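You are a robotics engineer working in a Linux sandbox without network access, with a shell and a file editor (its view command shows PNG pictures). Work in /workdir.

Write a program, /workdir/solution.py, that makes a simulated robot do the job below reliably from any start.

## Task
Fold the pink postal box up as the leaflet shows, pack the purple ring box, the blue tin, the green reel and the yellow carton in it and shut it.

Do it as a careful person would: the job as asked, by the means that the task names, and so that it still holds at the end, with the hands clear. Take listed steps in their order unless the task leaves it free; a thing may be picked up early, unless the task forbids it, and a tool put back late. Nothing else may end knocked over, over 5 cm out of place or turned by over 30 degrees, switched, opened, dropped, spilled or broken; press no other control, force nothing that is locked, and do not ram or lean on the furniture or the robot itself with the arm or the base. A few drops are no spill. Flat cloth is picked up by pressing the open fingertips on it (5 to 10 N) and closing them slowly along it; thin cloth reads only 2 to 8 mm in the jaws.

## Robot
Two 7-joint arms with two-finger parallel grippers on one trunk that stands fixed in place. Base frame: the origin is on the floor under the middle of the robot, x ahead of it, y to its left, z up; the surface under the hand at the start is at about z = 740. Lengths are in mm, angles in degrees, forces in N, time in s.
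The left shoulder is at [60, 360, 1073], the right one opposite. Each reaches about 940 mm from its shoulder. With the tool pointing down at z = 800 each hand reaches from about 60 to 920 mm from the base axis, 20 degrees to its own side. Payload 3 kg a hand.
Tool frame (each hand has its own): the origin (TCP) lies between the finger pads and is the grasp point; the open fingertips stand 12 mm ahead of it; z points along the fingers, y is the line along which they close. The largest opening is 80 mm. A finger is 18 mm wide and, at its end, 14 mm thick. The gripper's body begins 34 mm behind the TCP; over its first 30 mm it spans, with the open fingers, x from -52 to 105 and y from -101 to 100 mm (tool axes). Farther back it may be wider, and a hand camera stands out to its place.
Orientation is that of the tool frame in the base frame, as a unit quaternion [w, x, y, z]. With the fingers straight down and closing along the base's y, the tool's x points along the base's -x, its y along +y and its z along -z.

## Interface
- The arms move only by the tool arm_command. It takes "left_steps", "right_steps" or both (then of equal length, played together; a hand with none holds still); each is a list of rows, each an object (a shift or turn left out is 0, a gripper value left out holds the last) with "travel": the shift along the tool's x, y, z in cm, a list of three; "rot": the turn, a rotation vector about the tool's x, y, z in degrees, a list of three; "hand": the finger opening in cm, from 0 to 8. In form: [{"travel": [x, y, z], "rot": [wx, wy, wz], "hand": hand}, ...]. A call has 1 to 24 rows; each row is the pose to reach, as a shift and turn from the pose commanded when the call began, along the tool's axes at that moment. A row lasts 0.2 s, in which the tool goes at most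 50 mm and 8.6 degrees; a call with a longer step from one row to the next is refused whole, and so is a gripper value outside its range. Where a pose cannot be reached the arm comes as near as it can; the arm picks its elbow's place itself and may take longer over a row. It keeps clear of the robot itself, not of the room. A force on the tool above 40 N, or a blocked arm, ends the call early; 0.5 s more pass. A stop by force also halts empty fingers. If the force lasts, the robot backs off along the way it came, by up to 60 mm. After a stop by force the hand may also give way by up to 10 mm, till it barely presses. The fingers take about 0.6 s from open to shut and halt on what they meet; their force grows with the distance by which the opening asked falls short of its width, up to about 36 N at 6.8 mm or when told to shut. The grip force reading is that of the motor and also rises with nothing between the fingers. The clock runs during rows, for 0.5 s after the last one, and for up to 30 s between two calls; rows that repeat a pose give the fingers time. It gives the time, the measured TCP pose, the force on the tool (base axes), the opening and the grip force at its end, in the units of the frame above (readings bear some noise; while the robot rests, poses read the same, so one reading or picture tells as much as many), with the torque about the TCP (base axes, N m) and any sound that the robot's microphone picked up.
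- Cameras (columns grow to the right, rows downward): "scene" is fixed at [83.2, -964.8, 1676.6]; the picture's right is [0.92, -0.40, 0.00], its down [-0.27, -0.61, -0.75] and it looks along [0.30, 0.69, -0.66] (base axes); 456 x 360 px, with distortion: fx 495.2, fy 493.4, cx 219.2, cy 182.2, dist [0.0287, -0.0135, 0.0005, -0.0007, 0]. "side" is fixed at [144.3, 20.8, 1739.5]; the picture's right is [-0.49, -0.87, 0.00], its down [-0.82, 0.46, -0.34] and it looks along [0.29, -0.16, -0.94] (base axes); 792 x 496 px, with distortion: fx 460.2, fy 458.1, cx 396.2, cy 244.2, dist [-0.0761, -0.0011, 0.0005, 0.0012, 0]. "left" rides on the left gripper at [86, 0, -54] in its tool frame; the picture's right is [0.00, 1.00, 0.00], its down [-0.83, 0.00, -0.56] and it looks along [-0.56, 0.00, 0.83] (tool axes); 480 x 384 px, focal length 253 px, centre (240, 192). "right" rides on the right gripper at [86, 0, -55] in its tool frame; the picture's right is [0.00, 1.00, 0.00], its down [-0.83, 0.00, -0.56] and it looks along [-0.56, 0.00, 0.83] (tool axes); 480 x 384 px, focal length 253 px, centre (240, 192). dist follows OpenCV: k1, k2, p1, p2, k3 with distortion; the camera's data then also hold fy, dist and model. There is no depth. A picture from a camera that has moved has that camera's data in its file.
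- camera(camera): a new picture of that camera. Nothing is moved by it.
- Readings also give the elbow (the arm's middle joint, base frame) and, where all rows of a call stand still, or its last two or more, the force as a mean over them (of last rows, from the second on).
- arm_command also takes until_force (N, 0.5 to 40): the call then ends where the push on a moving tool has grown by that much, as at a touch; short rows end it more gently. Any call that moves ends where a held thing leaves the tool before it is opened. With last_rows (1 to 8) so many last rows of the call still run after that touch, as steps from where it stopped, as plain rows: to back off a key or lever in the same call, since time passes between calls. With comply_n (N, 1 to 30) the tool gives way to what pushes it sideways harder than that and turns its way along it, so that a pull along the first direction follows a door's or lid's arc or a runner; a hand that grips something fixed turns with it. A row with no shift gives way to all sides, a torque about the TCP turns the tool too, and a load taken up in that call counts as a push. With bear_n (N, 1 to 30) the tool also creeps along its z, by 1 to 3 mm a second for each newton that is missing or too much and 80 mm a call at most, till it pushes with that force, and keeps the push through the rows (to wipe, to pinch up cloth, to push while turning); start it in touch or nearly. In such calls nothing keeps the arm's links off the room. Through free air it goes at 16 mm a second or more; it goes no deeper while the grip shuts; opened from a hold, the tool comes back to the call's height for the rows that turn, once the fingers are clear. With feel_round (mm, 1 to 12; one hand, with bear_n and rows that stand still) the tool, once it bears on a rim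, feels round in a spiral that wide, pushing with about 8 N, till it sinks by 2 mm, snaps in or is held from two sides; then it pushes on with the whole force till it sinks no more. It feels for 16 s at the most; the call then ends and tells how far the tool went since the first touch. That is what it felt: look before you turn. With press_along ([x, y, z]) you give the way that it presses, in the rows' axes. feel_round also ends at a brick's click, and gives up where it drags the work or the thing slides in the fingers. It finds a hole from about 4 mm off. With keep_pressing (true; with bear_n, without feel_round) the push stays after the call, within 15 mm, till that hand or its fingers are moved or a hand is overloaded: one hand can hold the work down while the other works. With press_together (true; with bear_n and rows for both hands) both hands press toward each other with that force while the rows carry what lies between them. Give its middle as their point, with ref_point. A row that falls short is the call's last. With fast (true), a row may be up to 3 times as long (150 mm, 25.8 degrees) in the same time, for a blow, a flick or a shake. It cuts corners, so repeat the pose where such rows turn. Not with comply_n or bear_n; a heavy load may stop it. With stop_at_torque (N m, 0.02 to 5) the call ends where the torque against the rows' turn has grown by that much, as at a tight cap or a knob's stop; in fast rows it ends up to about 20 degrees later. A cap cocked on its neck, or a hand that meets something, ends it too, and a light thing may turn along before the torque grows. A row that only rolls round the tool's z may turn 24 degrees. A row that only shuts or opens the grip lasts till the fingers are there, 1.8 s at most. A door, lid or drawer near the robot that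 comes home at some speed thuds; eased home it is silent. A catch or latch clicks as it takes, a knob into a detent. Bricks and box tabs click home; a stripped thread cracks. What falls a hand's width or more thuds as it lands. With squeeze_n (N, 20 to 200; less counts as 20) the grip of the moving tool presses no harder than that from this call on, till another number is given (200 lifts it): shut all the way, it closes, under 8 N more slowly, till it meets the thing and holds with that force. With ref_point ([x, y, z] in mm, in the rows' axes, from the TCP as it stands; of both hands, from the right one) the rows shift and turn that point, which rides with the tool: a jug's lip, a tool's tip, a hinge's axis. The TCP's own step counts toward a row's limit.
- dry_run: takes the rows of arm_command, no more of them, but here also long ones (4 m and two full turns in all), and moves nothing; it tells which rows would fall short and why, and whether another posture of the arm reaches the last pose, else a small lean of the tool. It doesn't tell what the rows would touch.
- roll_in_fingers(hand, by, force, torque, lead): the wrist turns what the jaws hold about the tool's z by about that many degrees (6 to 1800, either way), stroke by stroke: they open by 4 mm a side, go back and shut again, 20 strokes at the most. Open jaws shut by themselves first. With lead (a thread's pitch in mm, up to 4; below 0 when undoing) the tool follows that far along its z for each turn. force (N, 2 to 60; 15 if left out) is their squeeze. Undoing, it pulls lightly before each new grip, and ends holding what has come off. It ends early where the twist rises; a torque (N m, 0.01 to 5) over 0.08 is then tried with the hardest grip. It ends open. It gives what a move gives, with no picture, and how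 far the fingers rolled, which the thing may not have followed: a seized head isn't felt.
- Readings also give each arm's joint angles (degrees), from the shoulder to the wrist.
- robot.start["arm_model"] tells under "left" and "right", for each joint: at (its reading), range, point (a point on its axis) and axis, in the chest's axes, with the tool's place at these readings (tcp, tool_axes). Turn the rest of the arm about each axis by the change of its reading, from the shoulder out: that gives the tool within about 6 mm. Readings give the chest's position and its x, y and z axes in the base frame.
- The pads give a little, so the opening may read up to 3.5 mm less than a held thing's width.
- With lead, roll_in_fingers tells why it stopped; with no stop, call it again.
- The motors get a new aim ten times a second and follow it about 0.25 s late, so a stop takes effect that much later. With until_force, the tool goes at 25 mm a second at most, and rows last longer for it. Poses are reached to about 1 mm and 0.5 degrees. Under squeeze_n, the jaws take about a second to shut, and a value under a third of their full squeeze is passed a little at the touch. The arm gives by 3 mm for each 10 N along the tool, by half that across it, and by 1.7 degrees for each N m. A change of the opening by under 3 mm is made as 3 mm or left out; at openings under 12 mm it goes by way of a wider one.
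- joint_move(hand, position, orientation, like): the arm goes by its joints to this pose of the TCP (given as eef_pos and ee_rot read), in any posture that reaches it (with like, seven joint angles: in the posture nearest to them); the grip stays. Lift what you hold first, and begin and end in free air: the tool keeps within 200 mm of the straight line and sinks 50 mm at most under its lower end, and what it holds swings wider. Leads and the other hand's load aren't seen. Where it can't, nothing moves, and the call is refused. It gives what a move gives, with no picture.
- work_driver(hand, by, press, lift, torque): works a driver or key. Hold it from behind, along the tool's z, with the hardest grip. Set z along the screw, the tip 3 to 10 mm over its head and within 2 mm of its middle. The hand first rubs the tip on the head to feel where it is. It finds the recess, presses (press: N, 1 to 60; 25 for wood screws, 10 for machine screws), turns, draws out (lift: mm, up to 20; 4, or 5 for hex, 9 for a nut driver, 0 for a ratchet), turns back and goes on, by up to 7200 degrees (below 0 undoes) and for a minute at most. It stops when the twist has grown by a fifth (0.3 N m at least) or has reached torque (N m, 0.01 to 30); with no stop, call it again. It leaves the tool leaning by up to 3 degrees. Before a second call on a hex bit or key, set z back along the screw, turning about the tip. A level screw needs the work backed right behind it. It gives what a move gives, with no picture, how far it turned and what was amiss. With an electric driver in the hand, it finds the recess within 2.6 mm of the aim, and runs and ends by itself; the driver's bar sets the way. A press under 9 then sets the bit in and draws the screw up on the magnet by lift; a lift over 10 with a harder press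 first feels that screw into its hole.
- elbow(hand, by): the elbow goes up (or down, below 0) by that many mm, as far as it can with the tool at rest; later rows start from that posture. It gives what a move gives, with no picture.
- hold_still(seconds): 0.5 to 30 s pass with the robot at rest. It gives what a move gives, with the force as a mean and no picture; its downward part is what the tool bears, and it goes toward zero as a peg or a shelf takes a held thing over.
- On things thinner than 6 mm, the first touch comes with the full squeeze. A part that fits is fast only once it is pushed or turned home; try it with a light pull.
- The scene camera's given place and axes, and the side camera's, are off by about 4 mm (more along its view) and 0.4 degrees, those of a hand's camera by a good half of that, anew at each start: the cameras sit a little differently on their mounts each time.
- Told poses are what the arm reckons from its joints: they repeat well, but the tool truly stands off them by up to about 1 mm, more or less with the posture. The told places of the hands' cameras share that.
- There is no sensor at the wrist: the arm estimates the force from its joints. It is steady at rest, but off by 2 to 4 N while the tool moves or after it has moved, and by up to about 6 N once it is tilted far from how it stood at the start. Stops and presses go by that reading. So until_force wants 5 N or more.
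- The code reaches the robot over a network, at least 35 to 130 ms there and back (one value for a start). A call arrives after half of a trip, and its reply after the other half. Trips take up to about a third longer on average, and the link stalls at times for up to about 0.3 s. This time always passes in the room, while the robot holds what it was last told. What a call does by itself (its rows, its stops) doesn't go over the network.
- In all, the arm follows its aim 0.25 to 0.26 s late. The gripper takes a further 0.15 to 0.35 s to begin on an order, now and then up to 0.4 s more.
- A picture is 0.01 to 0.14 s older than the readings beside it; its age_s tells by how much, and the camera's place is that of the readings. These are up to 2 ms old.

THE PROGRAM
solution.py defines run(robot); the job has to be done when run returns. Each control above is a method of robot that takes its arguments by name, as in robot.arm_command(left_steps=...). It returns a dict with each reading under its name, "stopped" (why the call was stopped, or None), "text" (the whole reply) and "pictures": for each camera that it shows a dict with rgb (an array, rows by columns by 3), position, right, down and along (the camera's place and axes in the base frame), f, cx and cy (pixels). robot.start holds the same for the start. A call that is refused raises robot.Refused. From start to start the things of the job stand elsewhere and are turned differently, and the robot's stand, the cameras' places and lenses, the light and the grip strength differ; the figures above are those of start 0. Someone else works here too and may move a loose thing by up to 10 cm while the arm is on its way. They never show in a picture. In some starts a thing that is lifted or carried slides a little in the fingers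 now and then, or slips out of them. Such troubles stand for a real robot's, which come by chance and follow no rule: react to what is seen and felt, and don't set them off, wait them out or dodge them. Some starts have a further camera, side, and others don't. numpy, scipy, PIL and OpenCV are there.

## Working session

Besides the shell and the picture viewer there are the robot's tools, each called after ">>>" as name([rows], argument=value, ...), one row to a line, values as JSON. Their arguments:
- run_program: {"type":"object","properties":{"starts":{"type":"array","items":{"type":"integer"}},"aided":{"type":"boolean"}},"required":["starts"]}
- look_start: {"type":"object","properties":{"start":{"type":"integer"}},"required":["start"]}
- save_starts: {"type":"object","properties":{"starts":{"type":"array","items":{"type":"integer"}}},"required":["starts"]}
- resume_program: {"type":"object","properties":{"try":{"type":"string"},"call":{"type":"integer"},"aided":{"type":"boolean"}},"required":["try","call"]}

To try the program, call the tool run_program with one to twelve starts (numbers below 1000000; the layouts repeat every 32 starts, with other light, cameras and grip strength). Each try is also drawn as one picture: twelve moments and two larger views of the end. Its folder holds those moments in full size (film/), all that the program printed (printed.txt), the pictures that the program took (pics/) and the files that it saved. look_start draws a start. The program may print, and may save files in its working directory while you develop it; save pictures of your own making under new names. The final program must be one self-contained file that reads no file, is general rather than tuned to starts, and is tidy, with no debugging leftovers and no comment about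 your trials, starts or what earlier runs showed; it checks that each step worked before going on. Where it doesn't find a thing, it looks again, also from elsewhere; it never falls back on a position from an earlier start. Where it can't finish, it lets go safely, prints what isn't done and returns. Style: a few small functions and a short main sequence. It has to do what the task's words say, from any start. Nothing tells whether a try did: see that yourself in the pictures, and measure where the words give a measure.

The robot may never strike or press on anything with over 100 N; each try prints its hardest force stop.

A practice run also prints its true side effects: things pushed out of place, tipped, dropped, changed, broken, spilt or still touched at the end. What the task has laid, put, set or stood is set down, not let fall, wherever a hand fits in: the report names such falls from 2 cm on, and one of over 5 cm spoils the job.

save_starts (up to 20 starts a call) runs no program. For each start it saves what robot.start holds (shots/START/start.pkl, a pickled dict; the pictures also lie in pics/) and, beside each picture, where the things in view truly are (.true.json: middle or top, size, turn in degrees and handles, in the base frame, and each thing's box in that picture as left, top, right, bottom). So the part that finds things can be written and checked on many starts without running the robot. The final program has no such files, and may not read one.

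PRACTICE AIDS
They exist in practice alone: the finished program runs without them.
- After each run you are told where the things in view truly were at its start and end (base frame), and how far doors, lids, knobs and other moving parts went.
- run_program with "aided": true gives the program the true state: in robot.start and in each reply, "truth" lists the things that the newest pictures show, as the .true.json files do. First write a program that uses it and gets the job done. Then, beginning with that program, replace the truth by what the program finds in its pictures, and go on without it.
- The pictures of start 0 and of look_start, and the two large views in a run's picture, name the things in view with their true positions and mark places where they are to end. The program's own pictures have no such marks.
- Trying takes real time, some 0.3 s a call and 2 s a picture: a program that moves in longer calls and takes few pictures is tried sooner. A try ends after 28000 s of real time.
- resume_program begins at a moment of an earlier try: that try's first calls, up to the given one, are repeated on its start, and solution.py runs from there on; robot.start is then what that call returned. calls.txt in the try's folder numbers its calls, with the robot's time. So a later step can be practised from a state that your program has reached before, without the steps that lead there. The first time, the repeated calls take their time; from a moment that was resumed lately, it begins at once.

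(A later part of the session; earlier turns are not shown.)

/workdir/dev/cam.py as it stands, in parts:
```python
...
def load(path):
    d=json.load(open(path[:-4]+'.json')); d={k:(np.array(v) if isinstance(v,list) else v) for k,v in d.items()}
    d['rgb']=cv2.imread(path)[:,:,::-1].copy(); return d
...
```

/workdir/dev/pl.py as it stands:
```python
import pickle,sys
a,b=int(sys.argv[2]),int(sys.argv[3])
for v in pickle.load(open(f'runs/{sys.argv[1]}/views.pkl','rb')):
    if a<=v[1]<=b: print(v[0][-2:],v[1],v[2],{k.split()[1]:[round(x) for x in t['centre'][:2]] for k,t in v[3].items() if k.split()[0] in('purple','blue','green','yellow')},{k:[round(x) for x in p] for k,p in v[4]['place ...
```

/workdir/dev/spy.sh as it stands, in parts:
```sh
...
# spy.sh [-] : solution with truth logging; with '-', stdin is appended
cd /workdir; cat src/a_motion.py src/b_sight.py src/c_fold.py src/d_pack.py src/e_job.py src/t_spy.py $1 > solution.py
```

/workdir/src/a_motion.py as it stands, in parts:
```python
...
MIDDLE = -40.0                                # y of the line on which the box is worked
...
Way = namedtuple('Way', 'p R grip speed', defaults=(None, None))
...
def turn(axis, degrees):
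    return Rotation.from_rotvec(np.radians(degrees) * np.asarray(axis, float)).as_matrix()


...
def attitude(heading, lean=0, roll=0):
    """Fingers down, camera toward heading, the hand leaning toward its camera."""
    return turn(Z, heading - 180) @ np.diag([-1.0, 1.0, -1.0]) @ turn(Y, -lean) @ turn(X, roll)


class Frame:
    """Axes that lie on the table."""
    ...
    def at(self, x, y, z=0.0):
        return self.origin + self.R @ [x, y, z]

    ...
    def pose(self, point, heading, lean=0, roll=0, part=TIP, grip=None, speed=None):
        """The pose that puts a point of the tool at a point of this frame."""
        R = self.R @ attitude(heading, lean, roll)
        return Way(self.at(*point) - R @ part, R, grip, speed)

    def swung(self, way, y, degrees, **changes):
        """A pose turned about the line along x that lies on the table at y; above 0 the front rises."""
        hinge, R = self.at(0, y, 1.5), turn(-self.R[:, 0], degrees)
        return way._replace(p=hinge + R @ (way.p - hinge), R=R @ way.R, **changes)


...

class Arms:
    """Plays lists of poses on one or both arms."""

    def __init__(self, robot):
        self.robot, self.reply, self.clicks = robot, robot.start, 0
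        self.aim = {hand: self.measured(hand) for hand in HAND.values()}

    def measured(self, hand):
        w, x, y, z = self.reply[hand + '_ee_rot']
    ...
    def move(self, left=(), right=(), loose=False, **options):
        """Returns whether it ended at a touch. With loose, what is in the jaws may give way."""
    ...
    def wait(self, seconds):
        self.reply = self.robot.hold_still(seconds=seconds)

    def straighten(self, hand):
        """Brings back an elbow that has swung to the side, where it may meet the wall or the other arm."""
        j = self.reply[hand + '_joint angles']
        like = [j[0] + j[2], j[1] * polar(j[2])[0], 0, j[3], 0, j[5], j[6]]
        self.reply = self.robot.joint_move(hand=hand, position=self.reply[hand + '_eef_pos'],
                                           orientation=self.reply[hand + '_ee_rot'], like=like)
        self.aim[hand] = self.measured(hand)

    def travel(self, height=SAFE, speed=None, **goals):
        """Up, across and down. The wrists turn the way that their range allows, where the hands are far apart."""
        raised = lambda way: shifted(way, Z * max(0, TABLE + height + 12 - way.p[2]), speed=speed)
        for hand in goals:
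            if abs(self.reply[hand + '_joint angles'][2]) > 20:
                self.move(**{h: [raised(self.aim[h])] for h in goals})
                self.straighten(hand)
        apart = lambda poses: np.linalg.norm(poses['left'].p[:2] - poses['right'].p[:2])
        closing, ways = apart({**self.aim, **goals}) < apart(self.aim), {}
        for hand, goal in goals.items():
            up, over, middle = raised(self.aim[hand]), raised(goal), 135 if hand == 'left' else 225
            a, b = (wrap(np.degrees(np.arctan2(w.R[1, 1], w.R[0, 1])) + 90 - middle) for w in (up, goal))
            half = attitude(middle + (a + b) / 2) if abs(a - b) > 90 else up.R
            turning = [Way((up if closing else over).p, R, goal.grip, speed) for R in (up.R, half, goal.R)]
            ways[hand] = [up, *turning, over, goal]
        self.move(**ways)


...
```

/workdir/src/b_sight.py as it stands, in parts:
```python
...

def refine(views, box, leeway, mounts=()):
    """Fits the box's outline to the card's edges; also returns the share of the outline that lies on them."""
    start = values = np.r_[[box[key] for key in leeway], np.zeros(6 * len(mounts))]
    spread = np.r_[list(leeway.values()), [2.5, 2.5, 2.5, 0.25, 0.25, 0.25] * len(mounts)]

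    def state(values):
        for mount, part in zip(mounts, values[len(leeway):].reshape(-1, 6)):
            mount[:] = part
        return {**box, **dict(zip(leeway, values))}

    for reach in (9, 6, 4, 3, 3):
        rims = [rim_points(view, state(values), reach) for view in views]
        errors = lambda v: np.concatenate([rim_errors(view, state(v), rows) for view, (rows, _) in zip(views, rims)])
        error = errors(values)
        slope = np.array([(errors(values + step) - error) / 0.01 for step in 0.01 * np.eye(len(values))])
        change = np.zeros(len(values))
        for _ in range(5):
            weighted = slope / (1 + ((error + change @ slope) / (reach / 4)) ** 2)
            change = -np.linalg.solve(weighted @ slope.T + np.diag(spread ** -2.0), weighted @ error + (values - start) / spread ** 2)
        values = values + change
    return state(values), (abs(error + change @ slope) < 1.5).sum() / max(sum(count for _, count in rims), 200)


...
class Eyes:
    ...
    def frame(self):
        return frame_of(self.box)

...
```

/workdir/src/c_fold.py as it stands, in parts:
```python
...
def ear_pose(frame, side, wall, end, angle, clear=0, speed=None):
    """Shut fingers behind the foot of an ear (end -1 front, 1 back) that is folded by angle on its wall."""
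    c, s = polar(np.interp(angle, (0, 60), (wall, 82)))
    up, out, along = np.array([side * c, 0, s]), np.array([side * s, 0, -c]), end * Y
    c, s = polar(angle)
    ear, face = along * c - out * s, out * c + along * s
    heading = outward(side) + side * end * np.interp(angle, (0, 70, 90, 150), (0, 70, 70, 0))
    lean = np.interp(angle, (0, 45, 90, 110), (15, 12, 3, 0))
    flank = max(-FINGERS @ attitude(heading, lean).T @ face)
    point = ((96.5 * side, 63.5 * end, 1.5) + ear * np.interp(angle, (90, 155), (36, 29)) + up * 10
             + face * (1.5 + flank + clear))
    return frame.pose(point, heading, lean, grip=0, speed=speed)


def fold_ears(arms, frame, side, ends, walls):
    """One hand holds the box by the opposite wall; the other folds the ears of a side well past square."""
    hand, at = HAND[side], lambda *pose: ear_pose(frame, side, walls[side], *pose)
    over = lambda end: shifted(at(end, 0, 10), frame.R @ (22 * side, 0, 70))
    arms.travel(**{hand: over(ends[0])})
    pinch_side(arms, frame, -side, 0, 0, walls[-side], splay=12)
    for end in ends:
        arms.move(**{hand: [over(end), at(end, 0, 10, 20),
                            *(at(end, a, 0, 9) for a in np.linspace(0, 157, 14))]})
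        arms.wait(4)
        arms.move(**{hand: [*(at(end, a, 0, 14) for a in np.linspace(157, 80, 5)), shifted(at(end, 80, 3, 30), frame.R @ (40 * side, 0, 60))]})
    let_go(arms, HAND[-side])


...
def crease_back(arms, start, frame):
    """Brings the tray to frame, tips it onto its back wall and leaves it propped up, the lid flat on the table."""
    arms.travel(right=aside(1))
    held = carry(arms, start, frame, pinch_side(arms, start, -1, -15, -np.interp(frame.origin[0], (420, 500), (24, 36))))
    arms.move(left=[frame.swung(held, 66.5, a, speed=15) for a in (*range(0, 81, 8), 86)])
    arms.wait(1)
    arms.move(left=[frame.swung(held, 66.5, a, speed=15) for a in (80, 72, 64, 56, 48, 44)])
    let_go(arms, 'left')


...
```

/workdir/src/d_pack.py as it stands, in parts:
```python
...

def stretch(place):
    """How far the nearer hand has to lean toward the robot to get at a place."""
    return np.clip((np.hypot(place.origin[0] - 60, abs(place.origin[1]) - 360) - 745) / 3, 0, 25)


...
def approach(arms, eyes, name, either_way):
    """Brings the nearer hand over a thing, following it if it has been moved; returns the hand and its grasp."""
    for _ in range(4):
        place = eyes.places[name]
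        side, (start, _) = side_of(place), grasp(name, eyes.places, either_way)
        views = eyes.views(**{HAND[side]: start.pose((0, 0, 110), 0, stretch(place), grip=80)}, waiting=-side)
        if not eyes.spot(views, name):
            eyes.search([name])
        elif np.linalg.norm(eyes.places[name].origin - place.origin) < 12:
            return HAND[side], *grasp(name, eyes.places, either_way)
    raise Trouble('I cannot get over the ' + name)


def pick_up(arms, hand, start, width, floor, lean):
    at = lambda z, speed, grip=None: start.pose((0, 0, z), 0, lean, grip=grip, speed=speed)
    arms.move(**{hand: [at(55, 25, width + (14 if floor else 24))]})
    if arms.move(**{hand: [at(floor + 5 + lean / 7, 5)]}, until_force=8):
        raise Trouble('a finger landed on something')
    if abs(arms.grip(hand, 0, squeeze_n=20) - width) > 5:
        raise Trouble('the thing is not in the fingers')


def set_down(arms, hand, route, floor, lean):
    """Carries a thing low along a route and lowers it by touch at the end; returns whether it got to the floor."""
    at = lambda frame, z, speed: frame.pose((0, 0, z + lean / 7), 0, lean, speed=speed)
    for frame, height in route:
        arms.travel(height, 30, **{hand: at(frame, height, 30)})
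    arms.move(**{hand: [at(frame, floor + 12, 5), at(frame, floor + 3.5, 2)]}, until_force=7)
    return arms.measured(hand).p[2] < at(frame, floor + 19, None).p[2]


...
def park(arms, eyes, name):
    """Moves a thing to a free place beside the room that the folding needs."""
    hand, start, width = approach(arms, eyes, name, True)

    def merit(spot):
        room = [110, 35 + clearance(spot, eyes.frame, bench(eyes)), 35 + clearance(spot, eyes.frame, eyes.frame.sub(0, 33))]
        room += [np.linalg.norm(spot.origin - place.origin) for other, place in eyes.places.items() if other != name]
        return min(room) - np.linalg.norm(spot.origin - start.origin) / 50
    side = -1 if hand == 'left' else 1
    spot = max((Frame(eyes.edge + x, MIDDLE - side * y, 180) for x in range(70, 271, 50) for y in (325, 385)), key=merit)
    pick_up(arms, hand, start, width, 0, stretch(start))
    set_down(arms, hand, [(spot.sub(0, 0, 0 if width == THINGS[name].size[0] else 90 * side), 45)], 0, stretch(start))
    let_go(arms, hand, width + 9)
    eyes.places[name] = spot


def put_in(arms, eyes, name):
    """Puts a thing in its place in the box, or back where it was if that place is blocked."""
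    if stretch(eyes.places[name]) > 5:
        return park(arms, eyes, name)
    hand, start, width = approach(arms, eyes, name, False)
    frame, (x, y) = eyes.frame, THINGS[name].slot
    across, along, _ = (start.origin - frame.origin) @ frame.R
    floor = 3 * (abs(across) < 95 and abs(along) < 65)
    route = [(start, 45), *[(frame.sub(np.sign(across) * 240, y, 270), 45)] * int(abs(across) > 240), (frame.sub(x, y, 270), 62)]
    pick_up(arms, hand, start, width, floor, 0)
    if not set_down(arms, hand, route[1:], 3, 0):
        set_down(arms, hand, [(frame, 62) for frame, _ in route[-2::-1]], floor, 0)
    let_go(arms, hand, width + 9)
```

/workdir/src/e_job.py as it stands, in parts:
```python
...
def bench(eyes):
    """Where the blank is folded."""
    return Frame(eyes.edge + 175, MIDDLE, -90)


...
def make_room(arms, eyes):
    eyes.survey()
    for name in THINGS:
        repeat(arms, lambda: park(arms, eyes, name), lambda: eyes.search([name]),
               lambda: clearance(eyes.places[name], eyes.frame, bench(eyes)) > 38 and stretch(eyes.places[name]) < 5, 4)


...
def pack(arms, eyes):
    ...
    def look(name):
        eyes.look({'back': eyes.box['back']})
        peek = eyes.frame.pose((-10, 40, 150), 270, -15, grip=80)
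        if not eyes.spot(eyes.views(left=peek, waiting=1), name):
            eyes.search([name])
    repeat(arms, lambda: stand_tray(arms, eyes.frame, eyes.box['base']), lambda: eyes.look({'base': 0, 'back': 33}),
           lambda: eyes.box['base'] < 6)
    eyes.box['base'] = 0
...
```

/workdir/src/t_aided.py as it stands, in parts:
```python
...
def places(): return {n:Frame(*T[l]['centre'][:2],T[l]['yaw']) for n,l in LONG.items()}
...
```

```bash
cd /workdir; python - <<'E'
import json,glob,numpy as np
rows=[]
for n in range(32):
    T={}
    for f in glob.glob(f'shots/{n}/pics/*.true.json')+glob.glob(f'shots/{n}/*.true.json'):
        d=json.load(open(f)); d=d if isinstance(d,list) else d.get('things',d)
        for t in d: T[t['name']]=t
    s=f'{n:2d} '
    for k in ('purple ring box','blue tin','green reel','yellow carton'):
        if k in T:
            x,y,_=T[k].get('centre') or T[k]['middle']; s+='(%4d %4d d%3d) '%(x,y,np.hypot(x-60,abs(y)-360))
        else: s+=' '*17
    b=T.get('pink postal box'); 
    if b: s+=str([round(v) for v in b['centre'][:2]])+' %d'%b.get('turn',b.get('yaw',0))
    print(s)
E
```

```text
 0 ( 364   81 d412) ( 540  237 d495) ( 667 -336 d607) ( 492 -375 d432) [536, 4] 148
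 1 ( 762  187 d723) ( 607  340 d547) ( 792 -214 d746) ( 679 -282 d623) [623, -41] 20
 2 ( 642  178 d609) ( 477   88 d497) ( 698 -291 d641) ( 736 -432 d679) [584, -102] -86
 3 ( 592  327 d533) ( 767  236 d717) ( 799 -314 d740) ( 453 -238 d411) [600, 7] -142
 4 ( 570  290 d514) ( 651  247 d601) ( 591 -263 d539) ( 788 -359 d728) [614, 24] -121
 5 ( 405  237 d366) ( 617  287 d561) ( 665 -171 d633) ( 522 -178 d496) [525, 31] -83
 6 ( 565  356 d505) ( 756  346 d696) ( 676 -307 d618) ( 538 -225 d496) [593, 82] -69
 7 ( 491  382 d431) ( 610  371 d550) ( 488 -201 d456) ( 714 -155 d685) [527, 108] -91
 8 ( 489  214 d453) ( 615  203 d576) ( 533 -275 d480) ( 623 -383 d563) [585, -9] -73
 9 ( 767   63 d766) ( 644  134 d626) ( 572 -339 d512) ( 775 -373 d715) [645, -126] -112
10 ( 607  267 d554) ( 440  408 d383) ( 603 -119 d594) ( 423 -202 d395) [528, 72] -89
11 ( 351  405 d294) ( 525  491 d483) ( 631 -110 d623) ( 722   53 d729) [491, 171] 90
12 ( 478  301 d422) ( 693  337 d633) ( 488 -240 d444) ( 630 -319 d571) [640, -90] -4
13 ( 695  125 d677) ( 719  204 d677) ( 628 -411 d570) ( 539 -349 d479) [707, -173] 49
14 ( 639  250 d589) ( 808  219 d761) ( 537 -234 d493) ( 706 -256 d654) [600, -32] -85
15 ( 507  201 d474) ( 623  260 d571) ( 559 -257 d509) ( 488 -427 d433) [538, -22] -64
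16 ( 636   58 d650) ( 612  184 d579) ( 546 -335 d486) ( 645 -336 d585) [537, -146] -94
17 ( 458  253 d412) ( 761  478 d710) ( 717 -141 d692) ( 575 -221 d533) [598, 66] -83
18 ( 574   59 d595) ( 807  254 d754) ( 513 -455 d462) ( 774 -406 d715) [553, -151] -79
19 ( 538  281 d484) ( 819  208 d774) ( 588 -171 d560) ( 514 -269 d463) [670, 46] 76
20 ( 691  208 d649) ( 736  125 d715) ( 616 -460 d564) ( 706 -287 d650) [607, -99] -95
21 ( 601  225 d557) ( 713   70 d714) ( 375 -304 d319) ( 499 -426 d443) [452, -53] -123
22 ( 626  265 d573) ( 763  136 d737) ( 684 -227 d638) ( 505 -239 d461) [580, -26] -88
23 ( 695  182 d659) ( 503   89 d519) ( 768 -376 d708) ( 662 -354 d602) [618, -105] -114
24 ( 663  149 d638) ( 442  159 d431) ( 584 -327 d525) ( 425 -323 d366) [526, -56] -91
25 ( 687  357 d627) ( 819  317 d760) ( 673 -314 d614) ( 827 -201 d783) [665, 10] 24
26 ( 513  344 d453) ( 573  216 d532) ( 392 -168 d383) ( 551 -172 d525) [512, 18] -89
27 ( 779  333 d719) ( 560  361 d500) ( 574  -98 d576) ( 801 -105 d783) [584, 134] -101
28 ( 757  338 d697) ( 436  341 d376) ( 679 -207 d637) ( 491 -124 d491) [513, 78] -89
29 ( 597  196 d561) ( 742  238 d692) ( 536 -200 d502) ( 724 -290 d667) [593, -1] -103
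30 ( 470  244 d426) ( 698  271 d644) ( 566 -213 d526) ( 553 -348 d493) [605, 4] -66
31 ( 631  290 d575) ( 516  243 d470) ( 659 -208 d617) ( 646 -296 d589) [610, 4] -66
```

```bash
cd /workdir; python - <<'E'
def sub(p,*pairs):
    s=open(p).read()
    for a,b in zip(pairs[::2],pairs[1::2]):
        assert s.count(a)==1,(a,s.count(a)); s=s.replace(a,b)
    open(p,'w').write(s)
open('dev/ed.py','w').write('''def sub(p,*pairs):
    p='/workdir/src/'+p; s=open(p).read()
    for a,b in zip(pairs[::2],pairs[1::2]):
        assert s.count(a)==1,(a,s.count(a)); s=s.replace(a,b)
    open(p,'w').write(s)
''')
sub('src/a_motion.py',
'''        apart = lambda poses: np.linalg.norm(poses['left'].p[:2] - poses['right'].p[:2])
        closing, ways = apart({**self.aim, **goals}) < apart(self.aim), {}
''','''        early, ways = leeway({**self.aim, **goals}) < leeway(self.aim), {}
''',
'''            half = attitude(middle + (a + b) / 2) if abs(a - b) > 90 else up.R
            turning = [Way((up if closing else over).p, R, goal.grip, speed) for R in (up.R, half, goal.R)]
''','''            end, own = (up, a) if early else (over, b)
            turning = [Way(end.p, turn(Z, heading - own) @ end.R, goal.grip, speed) for heading in (a, (a + b) / 2, b)]
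''',
'''The wrists turn the way that their range allows, where the hands are far apart.''','''The wrists turn the way that their range allows, at the end that has more leeway.''',
'''class Arms:''','''def from_shoulder(point):
    return np.hypot(point[0] - 60, abs(point[1]) - 360)


def leeway(poses):
    """The distance between the hands, less what an arm is drawn in or stretched out too far."""
    strain = sum(max(abs(from_shoulder(way.p) - 550) - 170, 0) for way in poses.values())
    return np.linalg.norm(poses['left'].p[:2] - poses['right'].p[:2]) - 20 * strain


class Arms:''',
'''grip=80)



def let_go''','''grip=80)


def let_go''')
sub('src/b_sight.py','def refine(views, box, leeway, mounts=()):','def refine(views, box, play, mounts=()):',
"np.r_[[box[key] for key in leeway], np","np.r_[[box[key] for key in play], np","np.r_[list(leeway.values())","np.r_[list(play.values())",
"values[len(leeway):]","values[len(play):]","dict(zip(leeway, values))","dict(zip(play, values))")
sub('src/d_pack.py',
'''def stretch(place):
    """How far the nearer hand has to lean toward the robot to get at a place."""
    return np.clip((np.hypot(place.origin[0] - 60, abs(place.origin[1]) - 360) - 745) / 3, 0, 25)
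''','''def lean_at(place):
    """How far the nearer hand has to lean toward the robot, or away from it, to get at a place."""
    return np.interp(from_shoulder(place.origin), (315, 375, 745, 820), (-20, 0, 0, 25))
''',
"start.pose((0, 0, 110), 0, stretch(place), grip=80)","start.pose((0, 0, 110), 0, lean_at(place), grip=80)",
"at(floor + 5 + lean / 7, 5)","at(floor + 5 + abs(lean) / 7, 5)","(0, 0, z + lean / 7)","(0, 0, z + abs(lean) / 7)",
"Frame(eyes.edge + x, MIDDLE - side * y, 180) for x in range(70, 271, 50) for y in (325, 385)","Frame(max(eyes.edge + 70, 450) + x, MIDDLE - side * y, 180) for x in range(0, 201, 50) for y in (325, 385)",
"pick_up(arms, hand, start, width, 0, stretch(start))","pick_up(arms, hand, start, width, 0, lean_at(start))",
"45)], 0, stretch(start))","45)], 0, lean_at(start))",
"if stretch(eyes.places[name]) > 5:","if abs(lean_at(eyes.places[name])) > 5:")
sub('src/e_job.py',"stretch(eyes.places[name]) < 5","abs(lean_at(eyes.places[name])) < 5",
"Frame(eyes.edge + 175, MIDDLE, -90)","Frame(max(eyes.edge + 175, 486), MIDDLE, -90)")
sub('src/c_fold.py',"(15, 12, 3, 0))","(15, 10, 3, 0))",
'''    arms.travel(**{hand: over(ends[0])})
''','''    arms.travel(**{hand: over(ends[0])})
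    arms.straighten(hand)
''',
'''    arms.wait(1)
    arms.move(left=[frame.swung(held, 66.5, a, speed=15) for a in (80, 72, 64, 56, 48, 44)])''','''    arms.wait(2.5)
    arms.move(left=[frame.swung(held, 66.5, a, speed=15) for a in (80, 72, 64, 56, 48, 42)])''')
E
bash dev/spy.sh; python -c "import solution"
```

```text
(no output)
```

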